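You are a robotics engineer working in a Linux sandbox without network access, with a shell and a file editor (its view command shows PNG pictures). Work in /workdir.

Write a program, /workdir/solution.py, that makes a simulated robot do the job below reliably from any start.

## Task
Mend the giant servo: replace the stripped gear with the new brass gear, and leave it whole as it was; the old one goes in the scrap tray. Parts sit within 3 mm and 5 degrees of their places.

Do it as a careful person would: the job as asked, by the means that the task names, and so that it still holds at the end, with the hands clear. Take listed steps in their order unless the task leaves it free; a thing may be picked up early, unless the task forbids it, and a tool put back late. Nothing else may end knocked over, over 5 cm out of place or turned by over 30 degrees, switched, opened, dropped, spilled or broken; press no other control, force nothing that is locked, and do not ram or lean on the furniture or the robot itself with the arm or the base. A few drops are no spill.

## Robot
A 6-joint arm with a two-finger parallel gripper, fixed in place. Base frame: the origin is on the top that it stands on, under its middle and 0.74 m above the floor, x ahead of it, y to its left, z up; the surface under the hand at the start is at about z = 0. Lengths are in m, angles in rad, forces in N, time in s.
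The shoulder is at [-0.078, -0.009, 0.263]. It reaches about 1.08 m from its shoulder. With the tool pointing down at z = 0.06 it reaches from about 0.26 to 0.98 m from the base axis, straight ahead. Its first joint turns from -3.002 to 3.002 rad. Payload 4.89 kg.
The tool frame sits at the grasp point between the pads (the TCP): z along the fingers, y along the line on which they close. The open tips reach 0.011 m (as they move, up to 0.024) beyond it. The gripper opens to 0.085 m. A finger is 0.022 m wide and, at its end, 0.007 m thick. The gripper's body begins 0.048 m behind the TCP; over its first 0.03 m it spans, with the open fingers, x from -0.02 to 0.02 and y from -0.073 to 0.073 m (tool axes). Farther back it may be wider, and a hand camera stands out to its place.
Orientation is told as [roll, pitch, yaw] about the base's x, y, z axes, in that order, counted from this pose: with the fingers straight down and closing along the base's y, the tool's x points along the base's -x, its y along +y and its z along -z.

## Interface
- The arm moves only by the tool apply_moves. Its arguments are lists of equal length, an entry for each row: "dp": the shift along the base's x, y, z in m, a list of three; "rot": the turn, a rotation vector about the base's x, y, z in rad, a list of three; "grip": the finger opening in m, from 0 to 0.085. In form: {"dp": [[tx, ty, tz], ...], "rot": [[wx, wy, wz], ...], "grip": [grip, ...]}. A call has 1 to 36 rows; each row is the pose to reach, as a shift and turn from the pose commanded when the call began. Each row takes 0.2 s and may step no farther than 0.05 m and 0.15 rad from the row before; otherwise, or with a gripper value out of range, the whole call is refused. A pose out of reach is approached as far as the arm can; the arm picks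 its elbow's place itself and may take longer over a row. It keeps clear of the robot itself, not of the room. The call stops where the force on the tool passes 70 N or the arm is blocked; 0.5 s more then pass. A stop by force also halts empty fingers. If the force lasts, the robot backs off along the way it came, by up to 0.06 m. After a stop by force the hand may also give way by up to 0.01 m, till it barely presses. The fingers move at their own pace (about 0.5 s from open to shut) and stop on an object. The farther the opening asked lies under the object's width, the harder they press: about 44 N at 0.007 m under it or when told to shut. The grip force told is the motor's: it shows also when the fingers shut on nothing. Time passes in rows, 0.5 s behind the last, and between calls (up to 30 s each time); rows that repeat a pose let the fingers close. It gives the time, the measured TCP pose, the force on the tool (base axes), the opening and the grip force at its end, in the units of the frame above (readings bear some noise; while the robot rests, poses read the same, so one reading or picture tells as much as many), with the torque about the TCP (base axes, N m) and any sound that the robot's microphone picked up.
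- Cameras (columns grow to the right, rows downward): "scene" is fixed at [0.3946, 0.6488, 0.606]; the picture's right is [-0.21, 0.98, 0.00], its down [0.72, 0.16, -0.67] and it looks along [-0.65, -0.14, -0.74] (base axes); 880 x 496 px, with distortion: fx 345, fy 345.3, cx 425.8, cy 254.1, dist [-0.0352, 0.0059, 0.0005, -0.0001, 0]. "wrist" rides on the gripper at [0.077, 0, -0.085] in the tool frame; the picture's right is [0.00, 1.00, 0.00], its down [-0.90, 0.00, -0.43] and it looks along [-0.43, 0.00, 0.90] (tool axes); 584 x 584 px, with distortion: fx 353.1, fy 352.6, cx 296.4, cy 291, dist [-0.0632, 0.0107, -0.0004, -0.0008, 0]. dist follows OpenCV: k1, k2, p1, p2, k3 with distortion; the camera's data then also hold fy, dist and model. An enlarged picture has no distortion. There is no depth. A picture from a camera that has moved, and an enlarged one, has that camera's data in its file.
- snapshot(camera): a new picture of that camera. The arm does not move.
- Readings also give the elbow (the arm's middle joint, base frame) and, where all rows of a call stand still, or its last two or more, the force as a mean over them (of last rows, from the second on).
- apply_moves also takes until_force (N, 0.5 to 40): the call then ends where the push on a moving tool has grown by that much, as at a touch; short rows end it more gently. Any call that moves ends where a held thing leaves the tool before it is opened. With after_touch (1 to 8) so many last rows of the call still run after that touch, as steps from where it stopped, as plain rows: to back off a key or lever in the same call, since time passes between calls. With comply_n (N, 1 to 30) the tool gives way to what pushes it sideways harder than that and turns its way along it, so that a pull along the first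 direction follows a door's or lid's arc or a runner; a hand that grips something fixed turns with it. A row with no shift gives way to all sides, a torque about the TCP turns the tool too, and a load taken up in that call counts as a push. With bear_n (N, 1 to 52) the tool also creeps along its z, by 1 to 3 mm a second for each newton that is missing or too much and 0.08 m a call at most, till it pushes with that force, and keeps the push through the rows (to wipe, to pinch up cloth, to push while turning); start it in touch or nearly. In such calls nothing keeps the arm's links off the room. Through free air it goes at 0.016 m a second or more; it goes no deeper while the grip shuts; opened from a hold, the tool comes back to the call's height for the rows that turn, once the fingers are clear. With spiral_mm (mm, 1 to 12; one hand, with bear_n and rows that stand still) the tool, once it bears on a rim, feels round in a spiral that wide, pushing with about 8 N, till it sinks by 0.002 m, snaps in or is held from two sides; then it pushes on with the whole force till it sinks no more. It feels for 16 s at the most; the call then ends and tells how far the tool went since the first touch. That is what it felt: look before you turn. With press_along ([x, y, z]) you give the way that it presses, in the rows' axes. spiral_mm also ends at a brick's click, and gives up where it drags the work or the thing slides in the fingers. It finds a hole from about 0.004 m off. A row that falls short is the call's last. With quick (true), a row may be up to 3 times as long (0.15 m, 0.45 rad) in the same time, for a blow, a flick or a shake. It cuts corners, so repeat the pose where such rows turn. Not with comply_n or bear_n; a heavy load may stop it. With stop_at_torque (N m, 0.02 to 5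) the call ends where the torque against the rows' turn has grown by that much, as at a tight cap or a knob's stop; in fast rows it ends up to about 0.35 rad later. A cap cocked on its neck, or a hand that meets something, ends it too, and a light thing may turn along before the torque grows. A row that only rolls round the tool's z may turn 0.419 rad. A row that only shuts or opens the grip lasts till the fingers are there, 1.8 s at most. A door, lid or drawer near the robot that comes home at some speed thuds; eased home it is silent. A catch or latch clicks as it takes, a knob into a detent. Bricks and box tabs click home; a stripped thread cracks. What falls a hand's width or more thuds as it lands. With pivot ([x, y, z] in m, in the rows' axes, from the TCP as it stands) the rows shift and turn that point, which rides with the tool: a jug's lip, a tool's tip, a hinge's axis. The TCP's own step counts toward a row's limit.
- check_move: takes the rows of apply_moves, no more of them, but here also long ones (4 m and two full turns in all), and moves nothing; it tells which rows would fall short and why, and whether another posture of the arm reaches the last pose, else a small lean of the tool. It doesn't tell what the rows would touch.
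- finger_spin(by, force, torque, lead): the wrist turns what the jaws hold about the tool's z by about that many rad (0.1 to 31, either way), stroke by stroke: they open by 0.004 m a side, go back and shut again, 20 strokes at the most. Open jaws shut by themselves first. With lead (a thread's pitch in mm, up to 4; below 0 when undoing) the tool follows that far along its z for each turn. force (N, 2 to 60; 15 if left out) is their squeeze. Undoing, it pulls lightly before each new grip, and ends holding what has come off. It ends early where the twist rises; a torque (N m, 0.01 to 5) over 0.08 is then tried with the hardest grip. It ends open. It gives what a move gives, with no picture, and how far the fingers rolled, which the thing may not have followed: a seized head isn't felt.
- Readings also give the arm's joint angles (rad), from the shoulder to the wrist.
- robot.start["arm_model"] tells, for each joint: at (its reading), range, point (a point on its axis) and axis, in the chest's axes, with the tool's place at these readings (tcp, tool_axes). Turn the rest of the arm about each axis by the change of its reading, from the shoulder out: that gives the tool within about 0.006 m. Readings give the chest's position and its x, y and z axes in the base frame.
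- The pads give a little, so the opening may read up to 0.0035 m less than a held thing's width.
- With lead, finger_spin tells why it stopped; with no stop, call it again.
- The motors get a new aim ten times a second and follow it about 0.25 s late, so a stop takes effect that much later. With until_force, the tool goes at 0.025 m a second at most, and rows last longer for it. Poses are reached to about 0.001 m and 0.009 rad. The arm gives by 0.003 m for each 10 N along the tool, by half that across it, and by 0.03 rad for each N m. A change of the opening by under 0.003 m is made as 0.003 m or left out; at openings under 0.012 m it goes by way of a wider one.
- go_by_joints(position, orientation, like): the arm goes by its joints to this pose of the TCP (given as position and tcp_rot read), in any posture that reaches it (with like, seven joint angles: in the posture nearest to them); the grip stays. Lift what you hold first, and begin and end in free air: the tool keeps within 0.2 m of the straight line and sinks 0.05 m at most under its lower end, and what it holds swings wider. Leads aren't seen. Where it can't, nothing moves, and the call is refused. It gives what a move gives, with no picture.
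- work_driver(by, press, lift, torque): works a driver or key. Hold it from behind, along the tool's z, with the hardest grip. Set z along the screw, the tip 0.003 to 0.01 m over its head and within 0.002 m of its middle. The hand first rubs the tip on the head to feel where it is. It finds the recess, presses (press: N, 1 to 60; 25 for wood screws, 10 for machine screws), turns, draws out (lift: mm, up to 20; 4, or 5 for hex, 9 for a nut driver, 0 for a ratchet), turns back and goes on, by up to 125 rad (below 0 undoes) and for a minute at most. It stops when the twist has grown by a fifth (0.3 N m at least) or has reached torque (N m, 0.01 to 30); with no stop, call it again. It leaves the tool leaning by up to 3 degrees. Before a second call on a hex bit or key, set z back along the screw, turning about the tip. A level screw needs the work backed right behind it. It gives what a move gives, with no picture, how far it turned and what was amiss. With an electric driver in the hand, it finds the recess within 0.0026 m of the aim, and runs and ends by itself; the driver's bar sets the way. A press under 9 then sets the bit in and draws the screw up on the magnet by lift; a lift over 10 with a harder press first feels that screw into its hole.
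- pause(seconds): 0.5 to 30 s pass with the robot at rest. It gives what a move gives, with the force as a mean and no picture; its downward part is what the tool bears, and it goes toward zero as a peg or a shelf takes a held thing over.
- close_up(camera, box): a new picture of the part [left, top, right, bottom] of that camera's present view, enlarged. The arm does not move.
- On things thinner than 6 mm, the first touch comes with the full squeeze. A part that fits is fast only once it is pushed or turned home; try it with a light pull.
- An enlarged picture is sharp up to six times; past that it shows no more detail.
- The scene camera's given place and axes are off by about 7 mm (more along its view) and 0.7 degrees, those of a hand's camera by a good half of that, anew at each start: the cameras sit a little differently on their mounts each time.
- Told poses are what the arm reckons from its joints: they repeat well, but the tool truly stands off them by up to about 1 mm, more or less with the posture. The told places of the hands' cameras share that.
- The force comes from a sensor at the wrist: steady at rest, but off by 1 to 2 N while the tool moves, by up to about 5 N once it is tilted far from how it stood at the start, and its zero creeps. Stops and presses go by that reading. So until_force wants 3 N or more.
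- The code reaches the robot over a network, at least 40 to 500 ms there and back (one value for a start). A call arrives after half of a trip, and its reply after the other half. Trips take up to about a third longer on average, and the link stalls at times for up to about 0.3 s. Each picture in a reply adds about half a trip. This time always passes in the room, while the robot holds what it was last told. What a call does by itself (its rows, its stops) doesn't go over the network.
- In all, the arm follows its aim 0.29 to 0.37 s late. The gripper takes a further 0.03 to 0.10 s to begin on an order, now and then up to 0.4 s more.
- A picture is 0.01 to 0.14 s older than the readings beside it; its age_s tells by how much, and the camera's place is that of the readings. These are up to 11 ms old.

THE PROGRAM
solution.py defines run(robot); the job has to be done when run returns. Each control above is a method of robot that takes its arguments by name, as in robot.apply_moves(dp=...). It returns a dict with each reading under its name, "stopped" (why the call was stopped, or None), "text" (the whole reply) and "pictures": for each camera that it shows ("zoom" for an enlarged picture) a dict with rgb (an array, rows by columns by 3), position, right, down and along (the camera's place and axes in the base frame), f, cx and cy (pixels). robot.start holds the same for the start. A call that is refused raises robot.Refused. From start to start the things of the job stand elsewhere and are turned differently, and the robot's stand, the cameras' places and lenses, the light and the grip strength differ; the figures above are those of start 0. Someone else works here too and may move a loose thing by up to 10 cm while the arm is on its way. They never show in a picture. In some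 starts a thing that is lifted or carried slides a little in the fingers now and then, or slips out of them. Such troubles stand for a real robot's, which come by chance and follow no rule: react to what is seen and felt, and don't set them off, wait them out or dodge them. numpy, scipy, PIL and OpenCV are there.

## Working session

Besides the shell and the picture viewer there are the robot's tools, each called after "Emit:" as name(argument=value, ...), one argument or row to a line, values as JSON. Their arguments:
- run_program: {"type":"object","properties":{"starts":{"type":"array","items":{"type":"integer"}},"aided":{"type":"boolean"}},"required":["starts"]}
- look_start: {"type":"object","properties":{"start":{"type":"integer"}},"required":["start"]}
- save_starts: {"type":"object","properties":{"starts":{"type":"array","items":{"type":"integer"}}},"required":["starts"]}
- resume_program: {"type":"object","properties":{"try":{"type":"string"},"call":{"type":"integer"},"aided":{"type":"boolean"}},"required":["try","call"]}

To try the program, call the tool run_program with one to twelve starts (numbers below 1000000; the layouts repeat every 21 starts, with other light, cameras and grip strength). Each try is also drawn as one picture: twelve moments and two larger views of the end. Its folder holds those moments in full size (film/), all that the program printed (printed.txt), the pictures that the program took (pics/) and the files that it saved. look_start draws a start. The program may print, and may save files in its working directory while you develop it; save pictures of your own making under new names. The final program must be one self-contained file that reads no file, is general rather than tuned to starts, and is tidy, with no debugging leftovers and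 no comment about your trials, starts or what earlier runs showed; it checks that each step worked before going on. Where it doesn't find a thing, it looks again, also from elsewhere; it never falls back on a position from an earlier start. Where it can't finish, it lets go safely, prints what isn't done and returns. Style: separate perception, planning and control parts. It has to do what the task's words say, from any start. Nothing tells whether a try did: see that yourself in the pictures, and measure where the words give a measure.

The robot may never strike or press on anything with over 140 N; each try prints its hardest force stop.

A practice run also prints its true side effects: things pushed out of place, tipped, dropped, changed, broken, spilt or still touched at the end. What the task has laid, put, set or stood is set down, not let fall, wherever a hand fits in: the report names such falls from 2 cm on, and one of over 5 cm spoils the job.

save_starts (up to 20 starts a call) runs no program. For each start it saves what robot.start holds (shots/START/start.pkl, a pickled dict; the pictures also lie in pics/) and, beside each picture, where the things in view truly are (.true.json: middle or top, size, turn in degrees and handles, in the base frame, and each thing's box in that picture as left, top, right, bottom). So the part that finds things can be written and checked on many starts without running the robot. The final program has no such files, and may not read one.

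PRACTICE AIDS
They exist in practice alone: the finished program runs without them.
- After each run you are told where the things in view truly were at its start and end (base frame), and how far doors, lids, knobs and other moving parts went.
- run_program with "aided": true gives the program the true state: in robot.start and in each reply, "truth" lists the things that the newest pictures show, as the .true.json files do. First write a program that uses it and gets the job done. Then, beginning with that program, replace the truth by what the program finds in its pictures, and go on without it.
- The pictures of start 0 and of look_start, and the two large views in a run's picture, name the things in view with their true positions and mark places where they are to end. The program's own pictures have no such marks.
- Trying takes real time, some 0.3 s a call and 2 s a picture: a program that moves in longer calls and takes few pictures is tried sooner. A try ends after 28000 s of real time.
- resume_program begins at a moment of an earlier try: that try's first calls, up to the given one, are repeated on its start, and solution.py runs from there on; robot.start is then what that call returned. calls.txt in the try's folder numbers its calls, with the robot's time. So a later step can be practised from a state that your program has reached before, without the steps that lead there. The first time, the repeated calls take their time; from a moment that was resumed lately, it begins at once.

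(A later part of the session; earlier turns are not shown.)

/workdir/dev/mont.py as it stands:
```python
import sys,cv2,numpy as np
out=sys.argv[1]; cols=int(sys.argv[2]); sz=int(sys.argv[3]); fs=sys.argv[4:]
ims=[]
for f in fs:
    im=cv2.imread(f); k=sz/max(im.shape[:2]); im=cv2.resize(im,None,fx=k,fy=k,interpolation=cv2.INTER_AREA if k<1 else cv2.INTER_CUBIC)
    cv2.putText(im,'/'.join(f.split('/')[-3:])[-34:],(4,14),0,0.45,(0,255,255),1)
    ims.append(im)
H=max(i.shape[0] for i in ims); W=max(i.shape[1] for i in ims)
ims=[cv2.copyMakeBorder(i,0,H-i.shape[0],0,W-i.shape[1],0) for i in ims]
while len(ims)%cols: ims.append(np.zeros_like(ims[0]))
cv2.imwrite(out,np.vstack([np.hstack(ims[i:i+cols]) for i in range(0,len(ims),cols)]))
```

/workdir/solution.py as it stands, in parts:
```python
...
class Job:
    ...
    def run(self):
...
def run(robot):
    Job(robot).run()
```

Emit:
run_program(
  starts=[132,133,134,135,136,137,138,139,140,141,142,143],
)

```text
start 132: the program ran to its end; ended at 346 s after 218 calls; force stops 0; side effects: none; picture: runs/034_start132/film.png
truly, at the start (base frame, m): new brass gear middle [0.698, -0.472, -0.054], turned 41.0 degrees; gear cover middle [0.693, -0.57, 0.003], turned -90.0 degrees; horn disc middle [0.693, -0.593, 0.021], turned -90.0 degrees; scrap tray top [0.572, -0.713, -0.056], turned -75.0 degrees
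truly, at the end (base frame, m): gear cover middle [0.693, -0.57, 0.003], turned -90.0 degrees; horn disc middle [0.693, -0.593, 0.021], turned -90.0 degrees; stripped gear middle [0.572, -0.712, -0.05], turned -90.0 degrees; scrap tray top [0.572, -0.713, -0.056], turned -75.0 degrees; servo leaflet middle [0.911, -0.452, 0.073], turned -105.0 degrees; scrap tray middle [0.572, -0.713, -0.049], turned -75.0 degrees; rover aerial middle [0.745, -0.877, -0.016], turned -90.0 degrees; aerial block middle [0.745, -0.877, -0.053], turned -90.0 degrees; rover receiver middle [0.673, -0.883, -0.052], turned -100.0 degrees; rover wheel middle [0.69, -0.955, -0.028], turned 113.0 degrees
The servo is mended and the stripped gear is in the scrap tray.

start 133: the program ran to its end; ended at 324 s after 226 calls; force stops 0; side effects: none; picture: runs/034_start133/film.png
truly, at the start (base frame, m): new brass gear middle [0.576, -0.561, -0.054], turned 93.0 degrees; gear cover middle [0.693, -0.57, 0.003], turned -90.0 degrees; horn disc middle [0.693, -0.593, 0.021], turned -90.0 degrees; scrap tray top [0.624, -0.771, -0.056], turned -178.0 degrees
truly, at the end (base frame, m): gear cover middle [0.693, -0.57, 0.003], turned -90.0 degrees; horn disc middle [0.693, -0.593, 0.021], turned -90.0 degrees; stripped gear middle [0.609, -0.758, -0.05], turned -89.0 degrees; scrap tray top [0.624, -0.771, -0.056], turned -178.0 degrees; scrap tray middle [0.624, -0.771, -0.049], turned -178.0 degrees; servo leaflet middle [0.954, -0.465, 0.073], turned -78.0 degrees; rover aerial middle [0.745, -0.877, -0.016], turned -90.0 degrees; aerial block middle [0.745, -0.877, -0.053], turned -90.0 degrees; rover receiver middle [0.673, -0.883, -0.052], turned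 -100.0 degrees; rover wheel middle [0.69, -0.955, -0.028], turned 113.0 degrees
The servo is mended and the stripped gear is in the scrap tray.

start 134: the program ran to its end; ended at 311 s after 214 calls; force stops 0; side effects: none; picture: runs/034_start134/film.png
truly, at the start (base frame, m): new brass gear middle [0.479, -0.499, -0.054], turned 3.0 degrees; gear cover middle [0.593, -0.57, 0.003], turned -90.0 degrees; horn disc middle [0.593, -0.593, 0.021], turned -90.0 degrees; scrap tray top [0.676, -0.642, -0.056], turned 62.0 degrees
truly, at the end (base frame, m): gear cover middle [0.593, -0.57, 0.003], turned -90.0 degrees; horn disc middle [0.593, -0.593, 0.021], turned -89.0 degrees; stripped gear middle [0.676, -0.64, -0.05], turned -90.0 degrees; scrap tray top [0.676, -0.642, -0.056], turned 62.0 degrees; scrap tray middle [0.676, -0.642, -0.049], turned 62.0 degrees; servo leaflet middle [0.91, -0.696, 0.073], turned -105.0 degrees; rover aerial middle [0.645, -0.877, -0.016], turned -90.0 degrees; aerial block middle [0.645, -0.877, -0.053], turned -90.0 degrees; rover receiver middle [0.573, -0.883, -0.052], turned -100.0 degrees; rover wheel middle [0.59, -0.955, -0.028], turned 113.0 degrees
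The servo is mended and the stripped gear is in the scrap tray.

start 135: the program ran to its end; ended at 296 s after 228 calls; force stops 0; side effects: none; picture: runs/034_start135/film.png
truly, at the start (base frame, m): new brass gear middle [0.605, -0.707, -0.054], turned -79.0 degrees; gear cover middle [0.693, -0.57, 0.003], turned -90.0 degrees; horn disc middle [0.693, -0.593, 0.021], turned -90.0 degrees; scrap tray top [0.762, -0.741, -0.056], turned 3.0 degrees
truly, at the end (base frame, m): gear cover middle [0.693, -0.57, 0.003], turned -90.0 degrees; horn disc middle [0.693, -0.593, 0.021], turned -92.0 degrees; stripped gear middle [0.747, -0.729, -0.05], turned -114.0 degrees; scrap tray top [0.762, -0.741, -0.056], turned 3.0 degrees; scrap tray middle [0.762, -0.741, -0.049], turned 3.0 degrees; servo leaflet middle [0.966, -0.517, 0.073], turned -98.0 degrees; rover aerial middle [0.745, -0.877, -0.016], turned -90.0 degrees; aerial block middle [0.745, -0.877, -0.053], turned -90.0 degrees; rover receiver middle [0.673, -0.883, -0.052], turned -100.0 degrees; rover wheel middle [0.69, -0.955, -0.028], turned 113.0 degrees
The servo is mended and the stripped gear is in the scrap tray.

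start 136: the program ran to its end; ended at 299 s after 215 calls; force stops 0; side effects: none; picture: runs/034_start136/film.png
truly, at the start (base frame, m): new brass gear middle [0.749, -0.604, -0.054], turned -45.0 degrees; gear cover middle [0.693, -0.57, 0.003], turned -90.0 degrees; horn disc middle [0.693, -0.593, 0.021], turned -90.0 degrees
truly, at the end (base frame, m): gear cover middle [0.693, -0.57, 0.003], turned -90.0 degrees; horn disc middle [0.693, -0.593, 0.021], turned -91.0 degrees; stripped gear middle [0.748, -0.723, -0.05], turned -60.0 degrees; scrap tray top [0.771, -0.74, -0.056], turned -36.0 degrees; scrap tray middle [0.771, -0.74, -0.049], turned -36.0 degrees; servo leaflet middle [0.999, -0.577, 0.073], turned -94.0 degrees; rover aerial middle [0.745, -0.877, -0.016], turned -90.0 degrees; aerial block middle [0.745, -0.877, -0.053], turned -90.0 degrees; rover receiver middle [0.673, -0.883, -0.052], turned -100.0 degrees; rover wheel middle [0.69, -0.955, -0.028], turned 113.0 degrees
The servo is mended and the stripped gear is in the scrap tray.

start 137: the program ran to its end; ended at 292 s after 214 calls; force stops 0; side effects: none; picture: runs/034_start137/film.png
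truly, at the start (base frame, m): new brass gear middle [0.288, 0.606, 0.006], turned 160.0 degrees; gear cover middle [0.256, 0.52, 0.063], turned 90.0 degrees; horn disc middle [0.256, 0.543, 0.081], turned 90.0 degrees; scrap tray top [0.258, 0.701, 0.004], turned 107.0 degrees
truly, at the end (base frame, m): gear cover middle [0.256, 0.52, 0.063], turned 90.0 degrees; horn disc middle [0.256, 0.543, 0.081], turned 90.0 degrees; stripped gear middle [0.258, 0.701, 0.01], turned 90.0 degrees; scrap tray top [0.258, 0.701, 0.004], turned 107.0 degrees; scrap tray middle [0.258, 0.701, 0.011], turned 107.0 degrees; servo leaflet middle [-0.015, 0.539, 0.133], turned 111.0 degrees; rover aerial middle [0.204, 0.827, 0.044], turned 90.0 degrees; aerial block middle [0.204, 0.827, 0.007], turned 90.0 degrees; rover receiver middle [0.276, 0.833, 0.008], turned 80.0 degrees; rover wheel middle [0.259, 0.905, 0.032], turned -67.0 degrees
The servo is mended and the stripped gear is in the scrap tray.

start 138: the program ran to its end; ended at 282 s after 214 calls; force stops 0; side effects: none; picture: runs/034_start138/film.png
truly, at the start (base frame, m): new brass gear middle [0.558, -0.696, -0.054], turned 59.0 degrees; gear cover middle [0.693, -0.57, 0.003], turned -90.0 degrees; horn disc middle [0.693, -0.593, 0.021], turned -90.0 degrees; scrap tray top [0.753, -0.691, -0.056], turned -19.0 degrees; cross screwdriver middle [0.295, 0.29, 0.015], turned 92.0 degrees; pliers middle [0.238, 0.27, 0.008], turned 80.0 degrees
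truly, at the end (base frame, m): gear cover middle [0.693, -0.57, 0.003], turned -90.0 degrees; horn disc middle [0.693, -0.593, 0.021], turned -91.0 degrees; stripped gear middle [0.742, -0.675, -0.05], turned -89.0 degrees; scrap tray top [0.753, -0.691, -0.056], turned -19.0 degrees; scrap tray middle [0.753, -0.691, -0.049], turned -19.0 degrees; servo leaflet middle [0.999, -0.561, 0.073], turned -81.0 degrees; rover aerial middle [0.745, -0.877, -0.016], turned -90.0 degrees; aerial block middle [0.745, -0.877, -0.053], turned -90.0 degrees; rover receiver middle [0.673, -0.883, -0.052], turned -100.0 degrees; rover wheel middle [0.69, -0.955, -0.028], turned 113.0 degrees
The servo is mended and the stripped gear is in the scrap tray.

start 139: the program ran to its end; ended at 347 s after 226 calls; force stops 0; side effects: none; picture: runs/034_start139/film.png
truly, at the start (base frame, m): new brass gear middle [0.156, 0.663, 0.006], turned -54.0 degrees; gear cover middle [0.257, 0.52, 0.063], turned 90.0 degrees; horn disc middle [0.257, 0.543, 0.081], turned 90.0 degrees; scrap tray top [0.33, 0.699, 0.004], turned 156.0 degrees
truly, at the end (base frame, m): gear cover middle [0.257, 0.52, 0.063], turned 90.0 degrees; horn disc middle [0.257, 0.543, 0.081], turned 90.0 degrees; stripped gear middle [0.331, 0.699, 0.01], turned 90.0 degrees; scrap tray top [0.33, 0.699, 0.004], turned 156.0 degrees; scrap tray middle [0.33, 0.699, 0.011], turned 156.0 degrees; servo leaflet middle [-0.009, 0.438, 0.133], turned 99.0 degrees; rover aerial middle [0.205, 0.827, 0.044], turned 90.0 degrees; aerial block middle [0.205, 0.827, 0.007], turned 90.0 degrees; rover receiver middle [0.277, 0.833, 0.008], turned 80.0 degrees; rover wheel middle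 [0.26, 0.905, 0.032], turned -67.0 degrees
The servo is mended and the stripped gear is in the scrap tray.

start 140: the program ran to its end; ended at 318 s after 215 calls; force stops 0; side effects: none; picture: runs/034_start140/film.png
truly, at the start (base frame, m): new brass gear middle [0.501, -0.804, -0.054], turned -103.0 degrees; gear cover middle [0.543, -0.62, 0.003], turned -90.0 degrees; horn disc middle [0.543, -0.643, 0.021], turned -90.0 degrees; scrap tray top [0.648, -0.691, -0.056], turned 31.0 degrees
truly, at the end (base frame, m): gear cover middle [0.543, -0.62, 0.003], turned -90.0 degrees; horn disc middle [0.543, -0.643, 0.021], turned -91.0 degrees; stripped gear middle [0.649, -0.691, -0.05], turned -90.0 degrees; scrap tray top [0.648, -0.691, -0.056], turned 31.0 degrees; scrap tray middle [0.648, -0.691, -0.049], turned 31.0 degrees; servo leaflet middle [0.852, -0.634, 0.073], turned -97.0 degrees; rover aerial middle [0.595, -0.927, -0.016], turned -90.0 degrees; aerial block middle [0.595, -0.927, -0.053], turned -90.0 degrees; rover receiver middle [0.523, -0.933, -0.052], turned -100.0 degrees; rover wheel middle [0.54, -1.005, -0.028], turned 113.0 degrees
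The servo is mended and the stripped gear is in the scrap tray.

start 141: the program ran to its end; ended at 312 s after 223 calls; force stops 0; side effects: none; picture: runs/034_start141/film.png
truly, at the start (base frame, m): new brass gear middle [0.189, 0.637, 0.006], turned -139.0 degrees; gear cover middle [0.257, 0.52, 0.063], turned 90.0 degrees; horn disc middle [0.257, 0.543, 0.081], turned 90.0 degrees; scrap tray top [0.306, 0.71, 0.004], turned -39.0 degrees; servo leaflet middle [-0.051, 0.608, 0.133], turned 84.0 degrees
truly, at the end (base frame, m): gear cover middle [0.257, 0.52, 0.063], turned 90.0 degrees; horn disc middle [0.257, 0.543, 0.081], turned 92.0 degrees; stripped gear middle [0.306, 0.709, 0.01], turned 90.0 degrees; scrap tray top [0.306, 0.71, 0.004], turned -39.0 degrees; scrap tray middle [0.306, 0.71, 0.011], turned -39.0 degrees; servo leaflet middle [-0.051, 0.608, 0.133], turned 84.0 degrees; rover aerial middle [0.205, 0.827, 0.044], turned 90.0 degrees; aerial block middle [0.205, 0.827, 0.007], turned 90.0 degrees; rover receiver middle [0.277, 0.833, 0.008], turned 80.0 degrees; rover wheel middle [0.26, 0.905, 0.032], turned -67.0 degrees
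The servo is mended and the stripped gear is in the scrap tray.

start 142: the program ran to its end; ended at 274 s after 217 calls; force stops 0; side effects: none; picture: runs/034_start142/film.png
truly, at the start (base frame, m): new brass gear middle [0.251, -0.659, 0.006], turned 88.0 degrees; gear cover middle [0.257, -0.479, 0.063], turned -45.0 degrees; horn disc middle [0.273, -0.495, 0.081], turned -45.0 degrees; scrap tray top [0.391, -0.573, 0.004], turned -142.0 degrees
truly, at the end (base frame, m): gear cover middle [0.257, -0.479, 0.063], turned -45.0 degrees; horn disc middle [0.273, -0.495, 0.081], turned -46.0 degrees; stripped gear middle [0.391, -0.572, 0.01], turned -45.0 degrees; scrap tray top [0.391, -0.573, 0.004], turned -142.0 degrees; scrap tray middle [0.391, -0.573, 0.011], turned -142.0 degrees; servo leaflet middle [0.423, -0.225, 0.133], turned -35.0 degrees; rover aerial middle [0.51, -0.659, 0.044], turned -45.0 degrees; aerial block middle [0.51, -0.659, 0.007], turned -45.0 degrees; rover receiver middle [0.464, -0.714, 0.008], turned -55.0 degrees; rover wheel middle [0.527, -0.753, 0.032], turned 158.0 degrees
The servo is mended and the stripped gear is in the scrap tray.

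start 143: the program ran to its end; ended at 292 s after 214 calls; force stops 0; side effects: none; picture: runs/034_start143/film.png
truly, at the start (base frame, m): new brass gear middle [0.094, 0.634, -0.054], turned 162.0 degrees; gear cover middle [0.054, 0.752, 0.003], turned 45.0 degrees; horn disc middle [0.071, 0.768, 0.021], turned 45.0 degrees; scrap tray top [0.137, 0.916, -0.056], turned -10.0 degrees
truly, at the end (base frame, m): gear cover middle [0.054, 0.752, 0.003], turned 45.0 degrees; horn disc middle [0.07, 0.768, 0.021], turned 45.0 degrees; stripped gear middle [0.137, 0.916, -0.05], turned 45.0 degrees; scrap tray top [0.137, 0.916, -0.056], turned -10.0 degrees; scrap tray middle [0.137, 0.916, -0.049], turned -10.0 degrees; servo leaflet middle [-0.16, 0.911, 0.073], turned 47.0 degrees; rover aerial middle [0.235, 1.006, -0.016], turned 45.0 degrees; aerial block middle [0.235, 1.006, -0.053], turned 45.0 degrees; rover receiver middle [0.29, 0.959, -0.052], turned 35.0 degrees; rover wheel middle [0.329, 1.022, -0.028], turned -112.0 degrees
The servo is mended and the stripped gear is in the scrap tray.
```

```bash
cd /workdir && cat dev/inside.py; python3 dev/inside.py 034; for d in runs/034_*; do echo $d; cat $d/printed.txt | tail -3; grep -ci "snap" $d/calls.txt; done; ls runs/034_start135 runs/034_start135/film
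```

```text
# the last close-up that shows the open case, from each try of a run
import sys,glob,json,os,cv2,numpy as np,subprocess
sys.path.insert(0,'/workdir/dev')
fs=[]
for d in sorted(glob.glob('/workdir/runs/%s_start*'%sys.argv[1])):
    z=sorted(glob.glob(d+'/pics/*_zoom.png'),key=lambda f:int(os.path.basename(f).split('_')[0]))
    best=None
    for f in z[::-1]:
        im=cv2.imread(f).astype(float)+8; h,w=im.shape[:2]; b,g,r=im[...,0],im[...,1],im[...,2]
        brass=((g>1.35*b)&(r>1.35*b)&(r>0.95*g)&(r<1.6*g)&(g>40))
        teal=((g>1.35*r)&(b>1.15*r)&(g>0.9*b)&(b>0.7*g)&(g>35))
        if brass.mean()>0.012 and teal.mean()<0.02: best=f; break
    fs.append(best or z[-1])
subprocess.run(['python3','/workdir/dev/mont.py','/tmp/in.png','4','340']+fs)
runs/034_start132
The servo is mended and the stripped gear is in the scrap tray.
13
runs/034_start133
The servo is mended and the stripped gear is in the scrap tray.
14
runs/034_start134
The servo is mended and the stripped gear is in the scrap tray.
12
runs/034_start135
The servo is mended and the stripped gear is in the scrap tray.
14
runs/034_start136
The servo is mended and the stripped gear is in the scrap tray.
12
runs/034_start137
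The servo is mended and the stripped gear is in the scrap tray.
12
runs/034_start138
The servo is mended and the stripped gear is in the scrap tray.
12
runs/034_start139
The servo is mended and the stripped gear is in the scrap tray.
14
runs/034_start140
The servo is mended and the stripped gear is in the scrap tray.
12
runs/034_start141
The servo is mended and the stripped gear is in the scrap tray.
15
runs/034_start142
The servo is mended and the stripped gear is in the scrap tray.
12
runs/034_start143
The servo is mended and the stripped gear is in the scrap tray.
12
runs/034_start135:
calls.txt
film
film.png
pics
printed.txt
solution.py

runs/034_start135/film:
00_0s.png
01_21s.png
02_44s.png
03_60s.png
04_80s.png
05_96s.png
06_123s.png
07_147s.png
08_174s.png
09_206s.png
10_257s.png
11_296s.png
```

View /tmp/in.png

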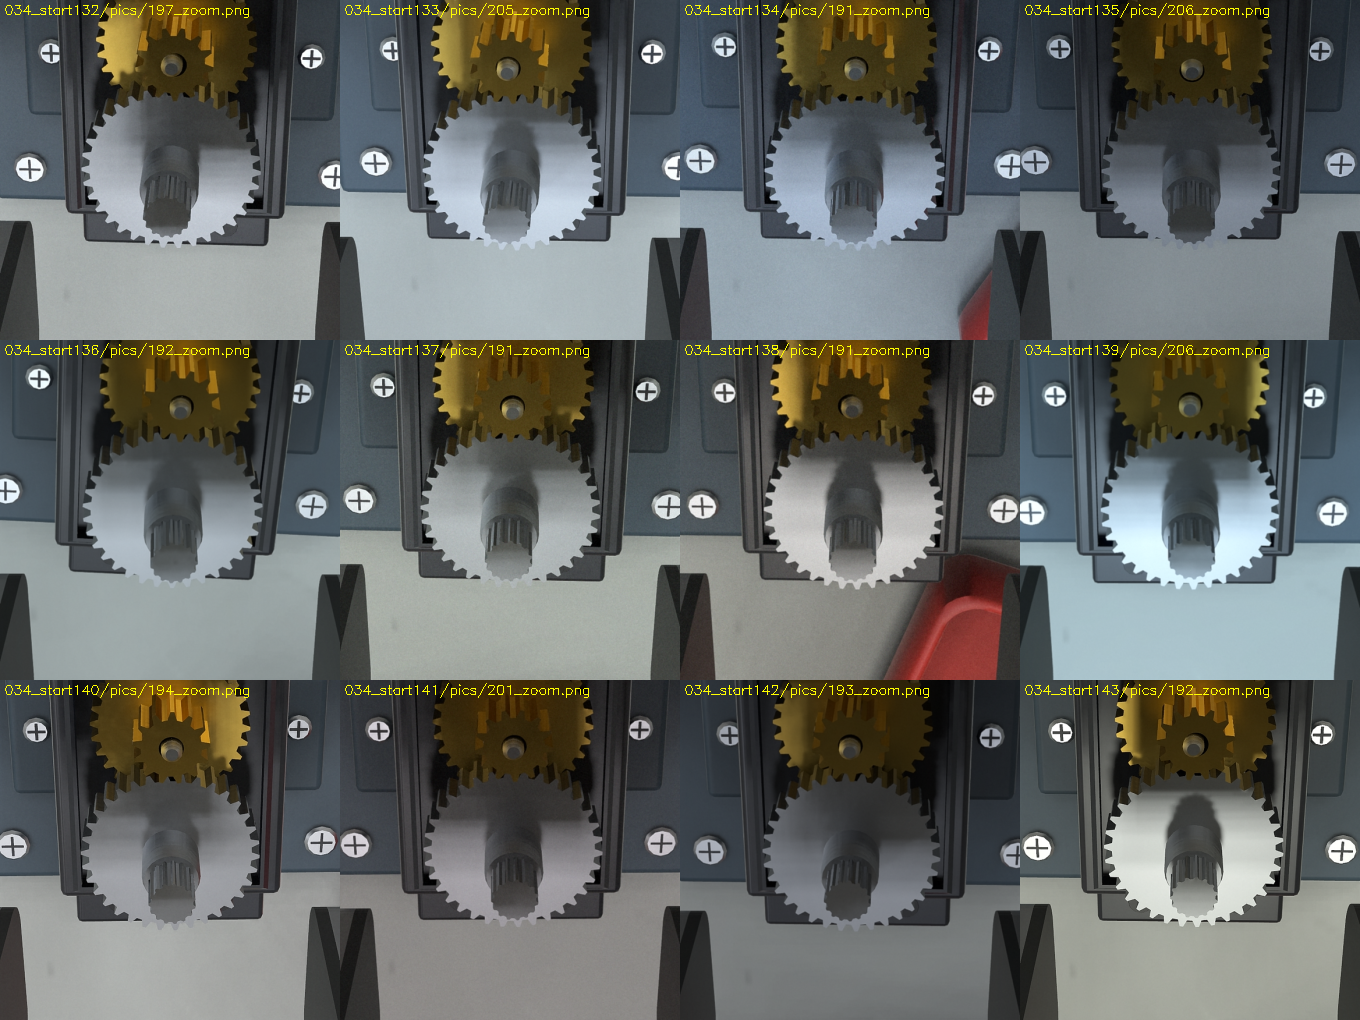

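View /workdir/runs/034_start135/film.png

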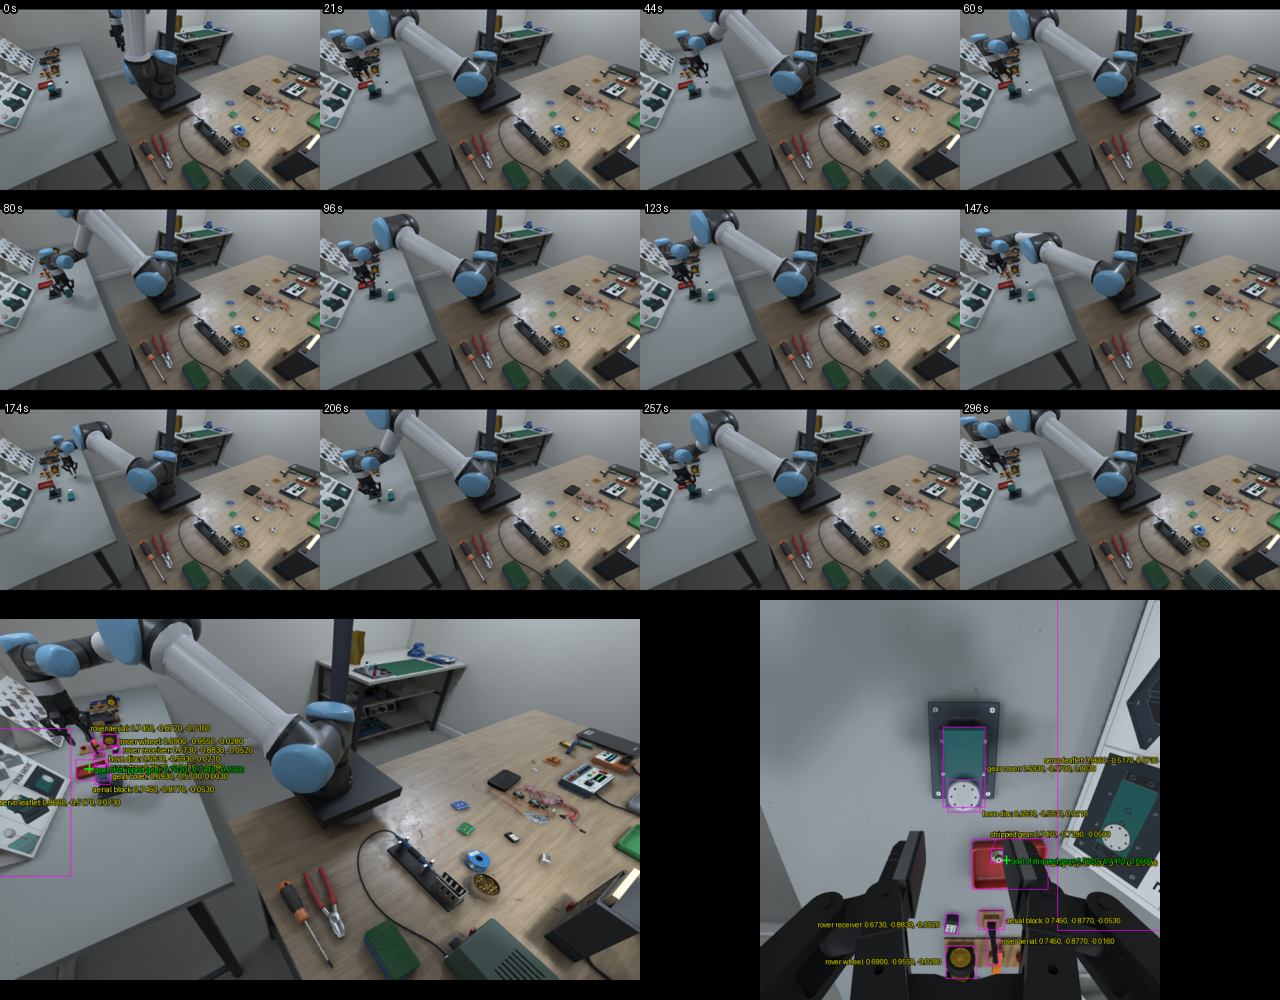

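Emit:
run_program(
  starts=[144,145,146,147,148,149,150,151,152,153,154,155],
)

```text
start 144: the program ran to its end; ended at 312 s after 214 calls; force stops 0; side effects: none; picture: runs/035_start144/film.png
truly, at the start (base frame, m): new brass gear middle [0.579, -0.357, 0.006], turned -127.0 degrees; gear cover middle [0.398, -0.337, 0.063], turned -45.0 degrees; horn disc middle [0.414, -0.354, 0.081], turned -45.0 degrees; scrap tray top [0.49, -0.465, 0.004], turned 36.0 degrees; servo leaflet middle [0.674, -0.16, 0.133], turned -59.0 degrees
truly, at the end (base frame, m): gear cover middle [0.398, -0.337, 0.063], turned -45.0 degrees; horn disc middle [0.414, -0.353, 0.081], turned -43.0 degrees; stripped gear middle [0.49, -0.465, 0.01], turned -65.0 degrees; scrap tray top [0.49, -0.465, 0.004], turned 36.0 degrees; scrap tray middle [0.49, -0.465, 0.011], turned 36.0 degrees; servo leaflet middle [0.674, -0.16, 0.133], turned -59.0 degrees; rover aerial middle [0.652, -0.518, 0.044], turned -45.0 degrees; aerial block middle [0.652, -0.518, 0.007], turned -45.0 degrees; rover receiver middle [0.605, -0.573, 0.008], turned -55.0 degrees; rover wheel middle [0.668, -0.612, 0.032], turned 158.0 degrees
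The servo is mended and the stripped gear is in the scrap tray.

start 145: the program ran to its end; ended at 327 s after 232 calls; force stops 0; side effects: none; picture: runs/035_start145/film.png
truly, at the start (base frame, m): new brass gear middle [0.33, -0.488, 0.006], turned 11.0 degrees; gear cover middle [0.327, -0.408, 0.063], turned -45.0 degrees; horn disc middle [0.344, -0.424, 0.081], turned -45.0 degrees; scrap tray top [0.476, -0.482, 0.004], turned 42.0 degrees; scrap tray middle [0.476, -0.482, 0.011], turned 42.0 degrees; servo leaflet middle [0.557, -0.257, 0.133], turned -52.0 degrees; rover aerial middle [0.581, -0.588, 0.044], turned -45.0 degrees; aerial block middle [0.581, -0.588, 0.007], turned -45.0 degrees; rover receiver middle [0.535, -0.643, 0.008], turned -55.0 degrees; rover wheel middle [0.597, -0.682, 0.032], turned 158.0 degrees; motor clamp middle [0.667, -0.65, 0.017], turned -45.0 degrees
truly, at the end (base frame, m): gear cover middle [0.327, -0.408, 0.063], turned -45.0 degrees; horn disc middle [0.343, -0.424, 0.081], turned -46.0 degrees; stripped gear middle [0.475, -0.481, 0.01], turned -45.0 degrees; scrap tray top [0.476, -0.482, 0.004], turned 42.0 degrees; scrap tray middle [0.476, -0.482, 0.011], turned 42.0 degrees; servo leaflet middle [0.557, -0.257, 0.133], turned -52.0 degrees; rover aerial middle [0.581, -0.588, 0.044], turned -45.0 degrees; aerial block middle [0.581, -0.588, 0.007], turned -45.0 degrees; rover receiver middle [0.535, -0.643, 0.008], turned -55.0 degrees; rover wheel middle [0.597, -0.682, 0.032], turned 158.0 degrees
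The servo is mended and the stripped gear is in the scrap tray.

start 146: the program ran to its end; ended at 410 s after 253 calls; force stops 0; side effects: none; picture: runs/035_start146/film.png
truly, at the start (base frame, m): new brass gear middle [0.593, -0.706, -0.054], turned -82.0 degrees; gear cover middle [0.693, -0.57, 0.003], turned -90.0 degrees; horn disc middle [0.693, -0.593, 0.021], turned -90.0 degrees; scrap tray top [0.756, -0.709, -0.056], turned -74.0 degrees
truly, at the end (base frame, m): gear cover middle [0.693, -0.57, 0.003], turned -90.0 degrees; horn disc middle [0.693, -0.593, 0.021], turned -89.0 degrees; stripped gear middle [0.747, -0.677, -0.05], turned -88.0 degrees; scrap tray top [0.756, -0.709, -0.056], turned -74.0 degrees; scrap tray middle [0.756, -0.709, -0.049], turned -74.0 degrees; servo leaflet middle [0.965, -0.553, 0.073], turned -92.0 degrees; rover aerial middle [0.745, -0.877, -0.016], turned -90.0 degrees; aerial block middle [0.745, -0.877, -0.053], turned -90.0 degrees; rover receiver middle [0.673, -0.883, -0.052], turned -100.0 degrees; rover wheel middle [0.69, -0.955, -0.028], turned 113.0 degrees
The servo is mended and the stripped gear is in the scrap tray.

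start 147: the program ran to its end; ended at 292 s after 218 calls; force stops 0; side effects: none; picture: runs/035_start147/film.png
truly, at the start (base frame, m): new brass gear middle [0.311, 0.573, 0.006], turned -136.0 degrees; gear cover middle [0.257, 0.52, 0.063], turned 90.0 degrees; horn disc middle [0.257, 0.543, 0.081], turned 90.0 degrees; scrap tray top [0.269, 0.705, 0.004], turned 106.0 degrees; servo leaflet middle [-0.062, 0.534, 0.133], turned 102.0 degrees; scrap tray middle [0.269, 0.705, 0.011], turned 106.0 degrees; rover aerial middle [0.205, 0.827, 0.044], turned 90.0 degrees; aerial block middle [0.205, 0.827, 0.007], turned 90.0 degrees; rover receiver middle [0.277, 0.833, 0.008], turned 80.0 degrees; rover wheel middle [0.26, 0.905, 0.032], turned -67.0 degrees; thumb nut middle [0.138, 0.931, 0.012], turned 90.0 degrees
truly, at the end (base frame, m): gear cover middle [0.257, 0.52, 0.063], turned 90.0 degrees; horn disc middle [0.257, 0.543, 0.081], turned 90.0 degrees; stripped gear middle [0.269, 0.705, 0.01], turned 90.0 degrees; scrap tray top [0.269, 0.705, 0.004], turned 106.0 degrees; scrap tray middle [0.269, 0.705, 0.011], turned 106.0 degrees; servo leaflet middle [-0.062, 0.534, 0.133], turned 102.0 degrees; rover aerial middle [0.205, 0.827, 0.044], turned 90.0 degrees; aerial block middle [0.205, 0.827, 0.007], turned 90.0 degrees; rover receiver middle [0.277, 0.833, 0.008], turned 80.0 degrees; rover wheel middle [0.26, 0.905, 0.032], turned -67.0 degrees
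The servo is mended and the stripped gear is in the scrap tray.

start 148: the program ran to its end; ended at 374 s after 229 calls; force stops 0; side effects: none; picture: runs/035_start148/film.png
truly, at the start (base frame, m): new brass gear middle [0.505, -0.003, 0.006], turned 10.0 degrees; gear cover middle [0.52, -0.057, 0.063], turned 0.0 degrees; horn disc middle [0.543, -0.057, 0.081], turned 0.0 degrees; scrap tray top [0.651, 0.003, 0.004], turned -83.0 degrees; servo leaflet middle [0.51, 0.215, 0.133], turned -3.0 degrees
truly, at the end (base frame, m): gear cover middle [0.52, -0.057, 0.063], turned 0.0 degrees; horn disc middle [0.543, -0.057, 0.081], turned -1.0 degrees; stripped gear middle [0.65, 0.003, 0.01], turned -1.0 degrees; scrap tray top [0.651, 0.003, 0.004], turned -83.0 degrees; scrap tray middle [0.651, 0.003, 0.011], turned -83.0 degrees; servo leaflet middle [0.51, 0.215, 0.133], turned -3.0 degrees; rover aerial middle [0.827, -0.005, 0.044], turned 0.0 degrees; aerial block middle [0.827, -0.005, 0.007], turned 0.0 degrees; rover receiver middle [0.833, -0.077, 0.008], turned -10.0 degrees; rover wheel middle [0.905, -0.06, 0.032], turned -157.0 degrees
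The servo is mended and the stripped gear is in the scrap tray.

start 149: the program ran to its end; ended at 388 s after 244 calls; force stops 0; side effects: none; picture: runs/035_start149/film.png
truly, at the start (base frame, m): gear cover middle [0.693, -0.57, 0.003], turned -90.0 degrees; horn disc middle [0.693, -0.593, 0.021], turned -90.0 degrees; scrap tray top [0.595, -0.714, -0.056], turned -127.0 degrees
truly, at the end (base frame, m): gear cover middle [0.693, -0.57, 0.003], turned -90.0 degrees; horn disc middle [0.693, -0.593, 0.021], turned -90.0 degrees; stripped gear middle [0.596, -0.713, -0.05], turned -90.0 degrees; scrap tray top [0.595, -0.714, -0.056], turned -127.0 degrees; scrap tray middle [0.595, -0.714, -0.049], turned -127.0 degrees; servo leaflet middle [0.969, -0.61, 0.073], turned -103.0 degrees; rover aerial middle [0.745, -0.877, -0.016], turned -90.0 degrees; aerial block middle [0.745, -0.877, -0.053], turned -90.0 degrees; rover receiver middle [0.673, -0.883, -0.052], turned -100.0 degrees; rover wheel middle [0.69, -0.955, -0.028], turned 113.0 degrees
The servo is mended and the stripped gear is in the scrap tray.

start 150: the program ran to its end; ended at 310 s after 216 calls; force stops 0; side effects: none; picture: runs/035_start150/film.png
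truly, at the start (base frame, m): new brass gear middle [0.702, -0.487, -0.054], turned 63.0 degrees; gear cover middle [0.693, -0.57, 0.003], turned -90.0 degrees; horn disc middle [0.693, -0.593, 0.021], turned -90.0 degrees; scrap tray top [0.654, -0.735, -0.056], turned -122.0 degrees
truly, at the end (base frame, m): gear cover middle [0.693, -0.57, 0.003], turned -90.0 degrees; horn disc middle [0.693, -0.593, 0.021], turned -90.0 degrees; stripped gear middle [0.644, -0.728, -0.05], turned -61.0 degrees; scrap tray top [0.654, -0.735, -0.056], turned -122.0 degrees; scrap tray middle [0.654, -0.735, -0.049], turned -122.0 degrees; servo leaflet middle [1.001, -0.541, 0.073], turned -85.0 degrees; rover aerial middle [0.745, -0.877, -0.016], turned -90.0 degrees; aerial block middle [0.745, -0.877, -0.053], turned -90.0 degrees; rover receiver middle [0.673, -0.883, -0.052], turned -100.0 degrees; rover wheel middle [0.69, -0.955, -0.028], turned 113.0 degrees
The servo is mended and the stripped gear is in the scrap tray.

start 151: the program ran to its end; ended at 281 s after 214 calls; force stops 0; side effects: none; picture: runs/035_start151/film.png
truly, at the start (base frame, m): new brass gear middle [0.593, -0.641, -0.054], turned -7.0 degrees; gear cover middle [0.693, -0.57, 0.003], turned -90.0 degrees; horn disc middle [0.693, -0.593, 0.021], turned -90.0 degrees; scrap tray top [0.704, -0.753, -0.056], turned -71.0 degrees
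truly, at the end (base frame, m): gear cover middle [0.693, -0.57, 0.003], turned -90.0 degrees; horn disc middle [0.693, -0.593, 0.021], turned -91.0 degrees; stripped gear middle [0.693, -0.721, -0.05], turned -89.0 degrees; scrap tray top [0.704, -0.753, -0.056], turned -71.0 degrees; scrap tray middle [0.704, -0.753, -0.049], turned -71.0 degrees; servo leaflet middle [0.998, -0.671, 0.073], turned -86.0 degrees; rover aerial middle [0.745, -0.877, -0.016], turned -90.0 degrees; aerial block middle [0.745, -0.877, -0.053], turned -90.0 degrees; rover receiver middle [0.673, -0.883, -0.052], turned -100.0 degrees; rover wheel middle [0.69, -0.955, -0.028], turned 113.0 degrees
The servo is mended and the stripped gear is in the scrap tray.

start 152: the program ran to its end; ended at 297 s after 226 calls; force stops 0; side effects: none; picture: runs/035_start152/film.png
truly, at the start (base frame, m): new brass gear middle [0.593, -0.29, 0.006], turned -19.0 degrees; gear cover middle [0.52, -0.157, 0.063], turned 0.0 degrees; horn disc middle [0.543, -0.157, 0.081], turned 0.0 degrees; scrap tray top [0.634, -0.17, 0.004], turned -98.0 degrees; servo leaflet middle [0.587, 0.074, 0.133], turned 0.0 degrees; scrap tray middle [0.634, -0.17, 0.011], turned -98.0 degrees; rover aerial middle [0.827, -0.105, 0.044], turned 0.0 degrees; aerial block middle [0.827, -0.105, 0.007], turned 0.0 degrees
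truly, at the end (base frame, m): gear cover middle [0.52, -0.157, 0.063], turned 0.0 degrees; horn disc middle [0.543, -0.157, 0.081], turned 0.0 degrees; stripped gear middle [0.633, -0.17, 0.01], turned 0.0 degrees; scrap tray top [0.634, -0.17, 0.004], turned -98.0 degrees; scrap tray middle [0.634, -0.17, 0.011], turned -98.0 degrees; servo leaflet middle [0.587, 0.074, 0.133], turned 0.0 degrees; rover aerial middle [0.827, -0.105, 0.044], turned 0.0 degrees; aerial block middle [0.827, -0.105, 0.007], turned 0.0 degrees; rover receiver middle [0.833, -0.177, 0.008], turned -10.0 degrees; rover wheel middle [0.905, -0.16, 0.032], turned -157.0 degrees
The servo is mended and the stripped gear is in the scrap tray.

start 153: the program ran to its end; ended at 362 s after 217 calls; force stops 0; side effects: none; picture: runs/035_start153/film.png
truly, at the start (base frame, m): new brass gear middle [0.698, -0.472, -0.054], turned 41.0 degrees; gear cover middle [0.693, -0.57, 0.003], turned -90.0 degrees; horn disc middle [0.693, -0.593, 0.021], turned -90.0 degrees; scrap tray top [0.572, -0.713, -0.056], turned -75.0 degrees
truly, at the end (base frame, m): gear cover middle [0.693, -0.57, 0.003], turned -90.0 degrees; horn disc middle [0.693, -0.593, 0.021], turned -90.0 degrees; stripped gear middle [0.572, -0.711, -0.05], turned -90.0 degrees; scrap tray top [0.572, -0.713, -0.056], turned -75.0 degrees; servo leaflet middle [0.911, -0.452, 0.073], turned -105.0 degrees; scrap tray middle [0.572, -0.713, -0.049], turned -75.0 degrees; rover aerial middle [0.745, -0.877, -0.016], turned -90.0 degrees; aerial block middle [0.745, -0.877, -0.053], turned -90.0 degrees; rover receiver middle [0.673, -0.883, -0.052], turned -100.0 degrees; rover wheel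 middle [0.69, -0.955, -0.028], turned 113.0 degrees
The servo is mended and the stripped gear is in the scrap tray.

start 154: the program ran to its end; ended at 283 s after 215 calls; force stops 0; side effects: none; picture: runs/035_start154/film.png
truly, at the start (base frame, m): new brass gear middle [0.576, -0.561, -0.054], turned 93.0 degrees; gear cover middle [0.693, -0.57, 0.003], turned -90.0 degrees; horn disc middle [0.693, -0.593, 0.021], turned -90.0 degrees; scrap tray top [0.624, -0.771, -0.056], turned -178.0 degrees
truly, at the end (base frame, m): gear cover middle [0.693, -0.57, 0.003], turned -90.0 degrees; horn disc middle [0.693, -0.593, 0.021], turned -90.0 degrees; stripped gear middle [0.623, -0.756, -0.05], turned -89.0 degrees; scrap tray top [0.624, -0.771, -0.056], turned -178.0 degrees; scrap tray middle [0.624, -0.771, -0.049], turned -178.0 degrees; servo leaflet middle [0.954, -0.465, 0.073], turned -78.0 degrees; rover aerial middle [0.745, -0.877, -0.016], turned -90.0 degrees; aerial block middle [0.745, -0.877, -0.053], turned -90.0 degrees; rover receiver middle [0.673, -0.883, -0.052], turned -100.0 degrees; rover wheel middle [0.69, -0.955, -0.028], turned 113.0 degrees
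The servo is mended and the stripped gear is in the scrap tray.

start 155: the program ran to its end; ended at 297 s after 219 calls; force stops 0; side effects: none; picture: runs/035_start155/film.png
truly, at the start (base frame, m): new brass gear middle [0.479, -0.499, -0.054], turned 3.0 degrees; gear cover middle [0.593, -0.57, 0.003], turned -90.0 degrees; horn disc middle [0.593, -0.593, 0.021], turned -90.0 degrees; scrap tray top [0.676, -0.642, -0.056], turned 62.0 degrees
truly, at the end (base frame, m): gear cover middle [0.593, -0.57, 0.003], turned -90.0 degrees; horn disc middle [0.593, -0.593, 0.021], turned -92.0 degrees; stripped gear middle [0.676, -0.641, -0.05], turned -90.0 degrees; scrap tray top [0.676, -0.642, -0.056], turned 62.0 degrees; scrap tray middle [0.676, -0.642, -0.049], turned 62.0 degrees; servo leaflet middle [0.91, -0.696, 0.073], turned -105.0 degrees; rover aerial middle [0.645, -0.877, -0.016], turned -90.0 degrees; aerial block middle [0.645, -0.877, -0.053], turned -90.0 degrees; rover receiver middle [0.573, -0.883, -0.052], turned -100.0 degrees; rover wheel middle [0.59, -0.955, -0.028], turned 113.0 degrees
The servo is mended and the stripped gear is in the scrap tray.
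```

```bash
cd /workdir && python3 dev/inside.py 035; md5sum solution.py runs/034_start132/solution.py runs/035_start155/solution.py; grep -l "Trying\|Stopped\|not clear" runs/03[45]_*/printed.txt; head -c 1200 runs/035_start146/calls.txt; echo; grep -i "heard\|thud\|left the tool" runs/035_start146/calls.txt | head; 
python3 - <<'E'
import glob,os,subprocess
fs=[]
for d in sorted(glob.glob('/workdir/runs/03[45]_start*')):
    z=sorted(glob.glob(d+'/pics/*_zoom.png'),key=lambda f:int(os.path.basename(f).split('_')[0]))
    fs.append(z[-2])
subprocess.run(['python3','/workdir/dev/mont.py','/tmp/end.png','6','240']+fs)
E
```

```text
e0818cf66a990b6207e017d97a38ad40  solution.py
e0818cf66a990b6207e017d97a38ad40  runs/034_start132/solution.py
e0818cf66a990b6207e017d97a38ad40  runs/035_start155/solution.py
1 1.1 s apply_moves
2 5.1 s check_move
3 9.7 s apply_moves
4 10.1 s snapshot
5 10.7 s close_up
6 12.5 s check_move
7 16.0 s apply_moves
8 16.4 s close_up
9 16.9 s check_move
10 22.2 s apply_moves
11 22.5 s close_up
12 23.1 s check_move
13 26.9 s apply_moves
14 27.4 s close_up
15 27.9 s check_move
16 30.5 s apply_moves
17 30.9 s close_up
18 31.4 s check_move
19 33.4 s apply_moves
20 33.8 s close_up
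21 36.6 s apply_moves
22 38.2 s apply_moves
23 38.6 s close_up
24 40.3 s apply_moves
25 42.1 s apply_moves
26 43.8 s apply_moves
27 45.6 s apply_moves
28 47.5 s apply_moves
29 48.7 s apply_moves
30 49.2 s check_move
31 49.6 s check_move
32 51.8 s apply_moves
33 52.1 s snapshot
34 53.0 s check_move
35 54.9 s apply_moves
36 59.3 s apply_moves
37 59.6 s close_up
38 61.3 s apply_moves
39 63.5 s apply_moves
40 65.7 s apply_moves
41 67.1 s apply_moves
42 69.3 s apply_moves
43 69.7 s close_up
44 72.5 s apply_moves
45 74.7 s apply_moves
46 75.0 s close_up
47 77.2 s apply_moves
48 79.3 s apply_moves
49 81.0 s apply_moves
50 82.4 s apply_moves
51 84.4 s apply_moves
52 86.6 s apply_moves
53 87.0 s check_move
54 87.5 s check_move
55 89.9 s apply_moves
56 90.3 s snapshot
57 91.0 s check_move
58 93.0 s
```

View /tmp/in.png

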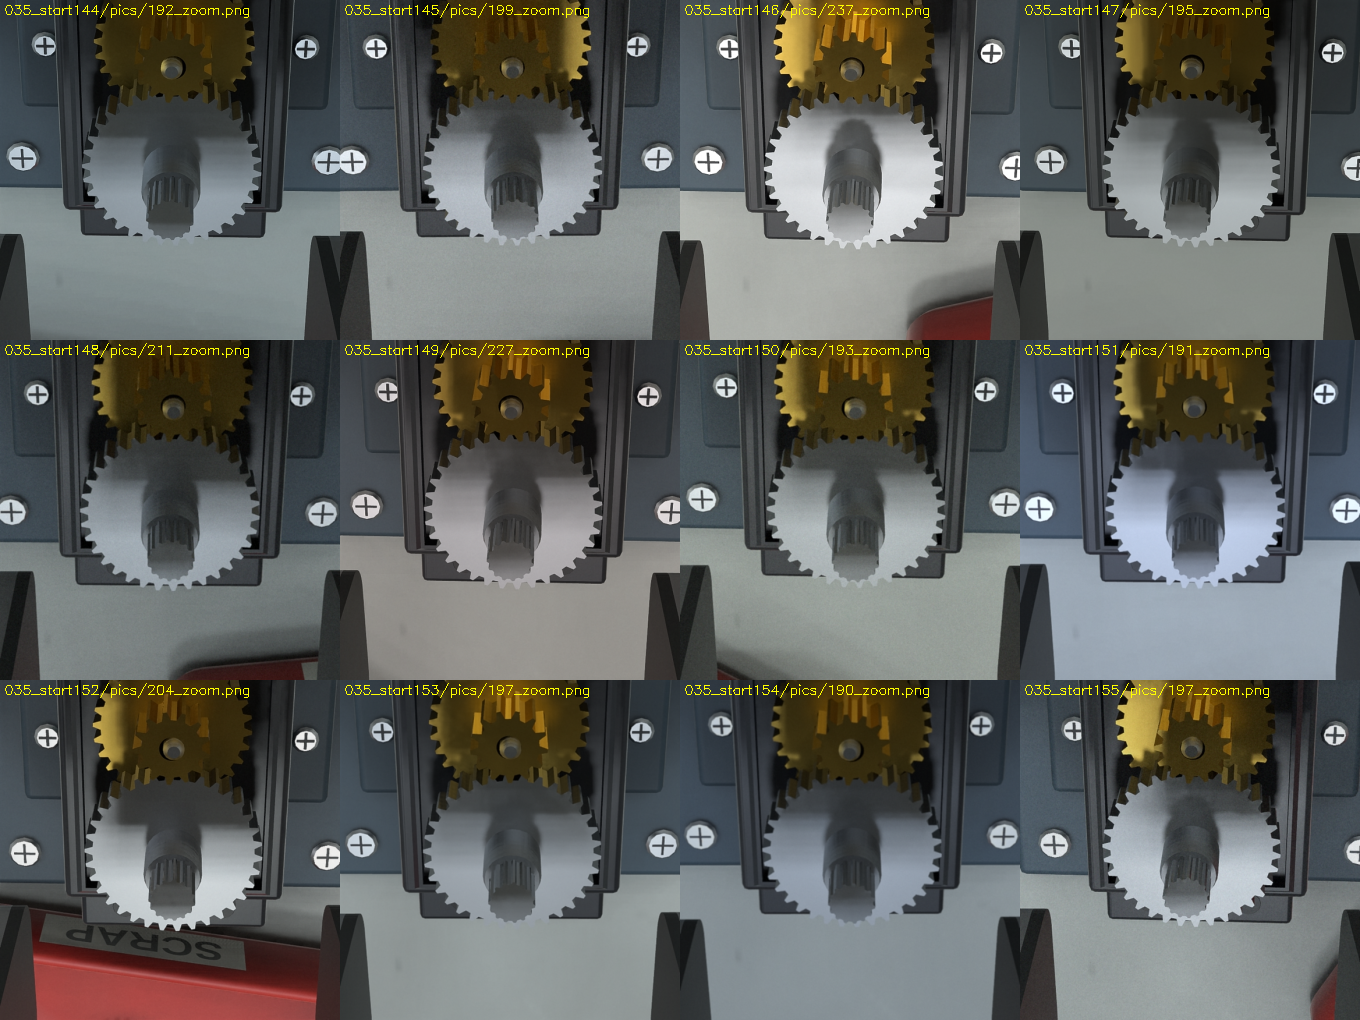

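View /tmp/end.png

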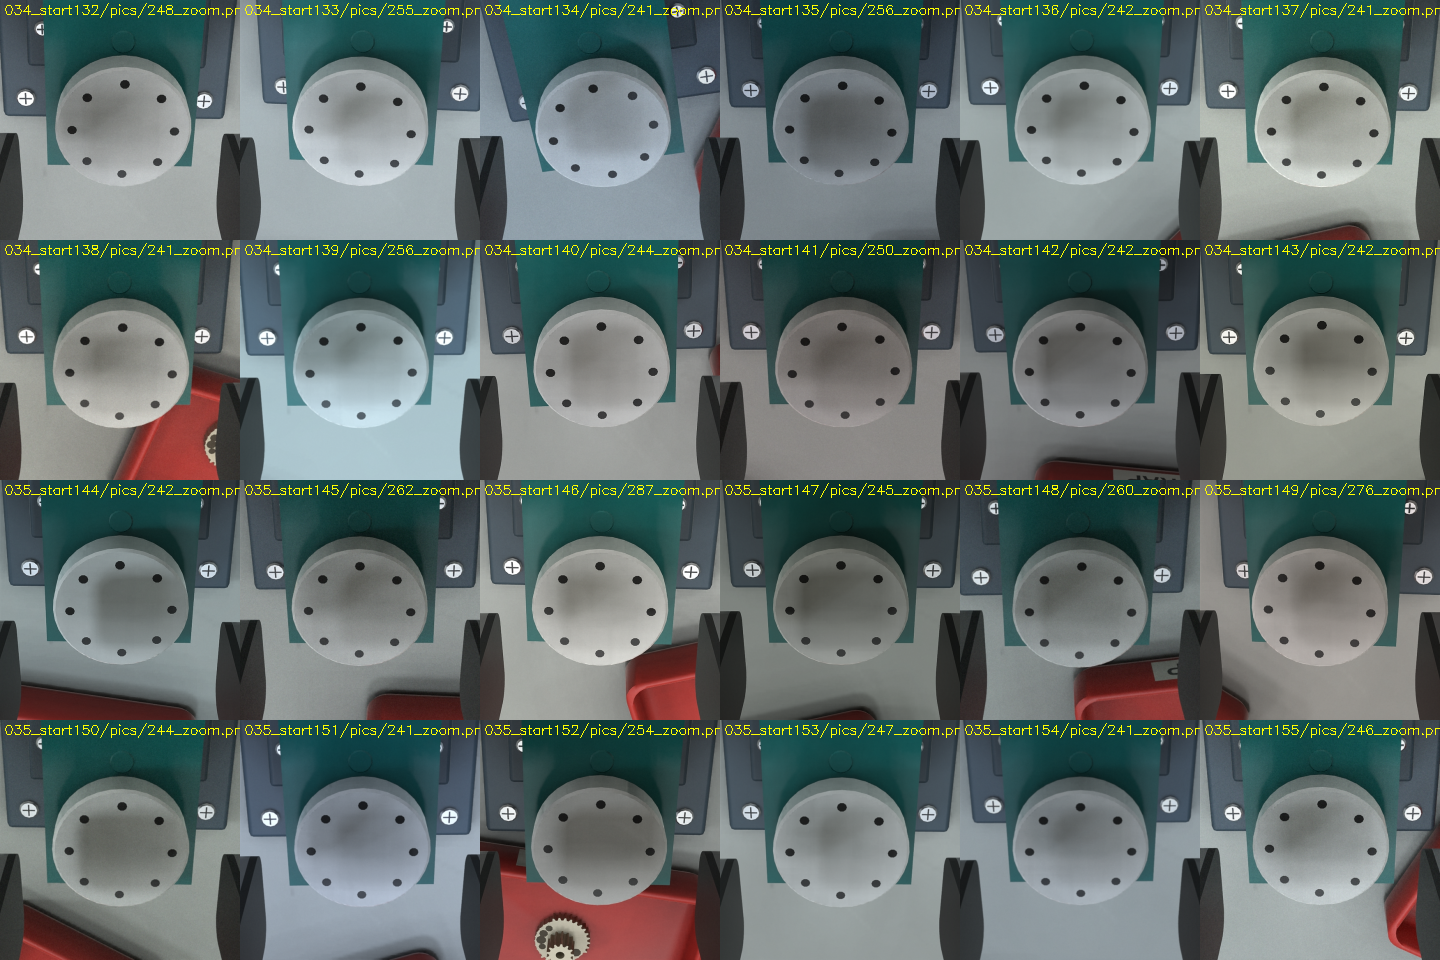

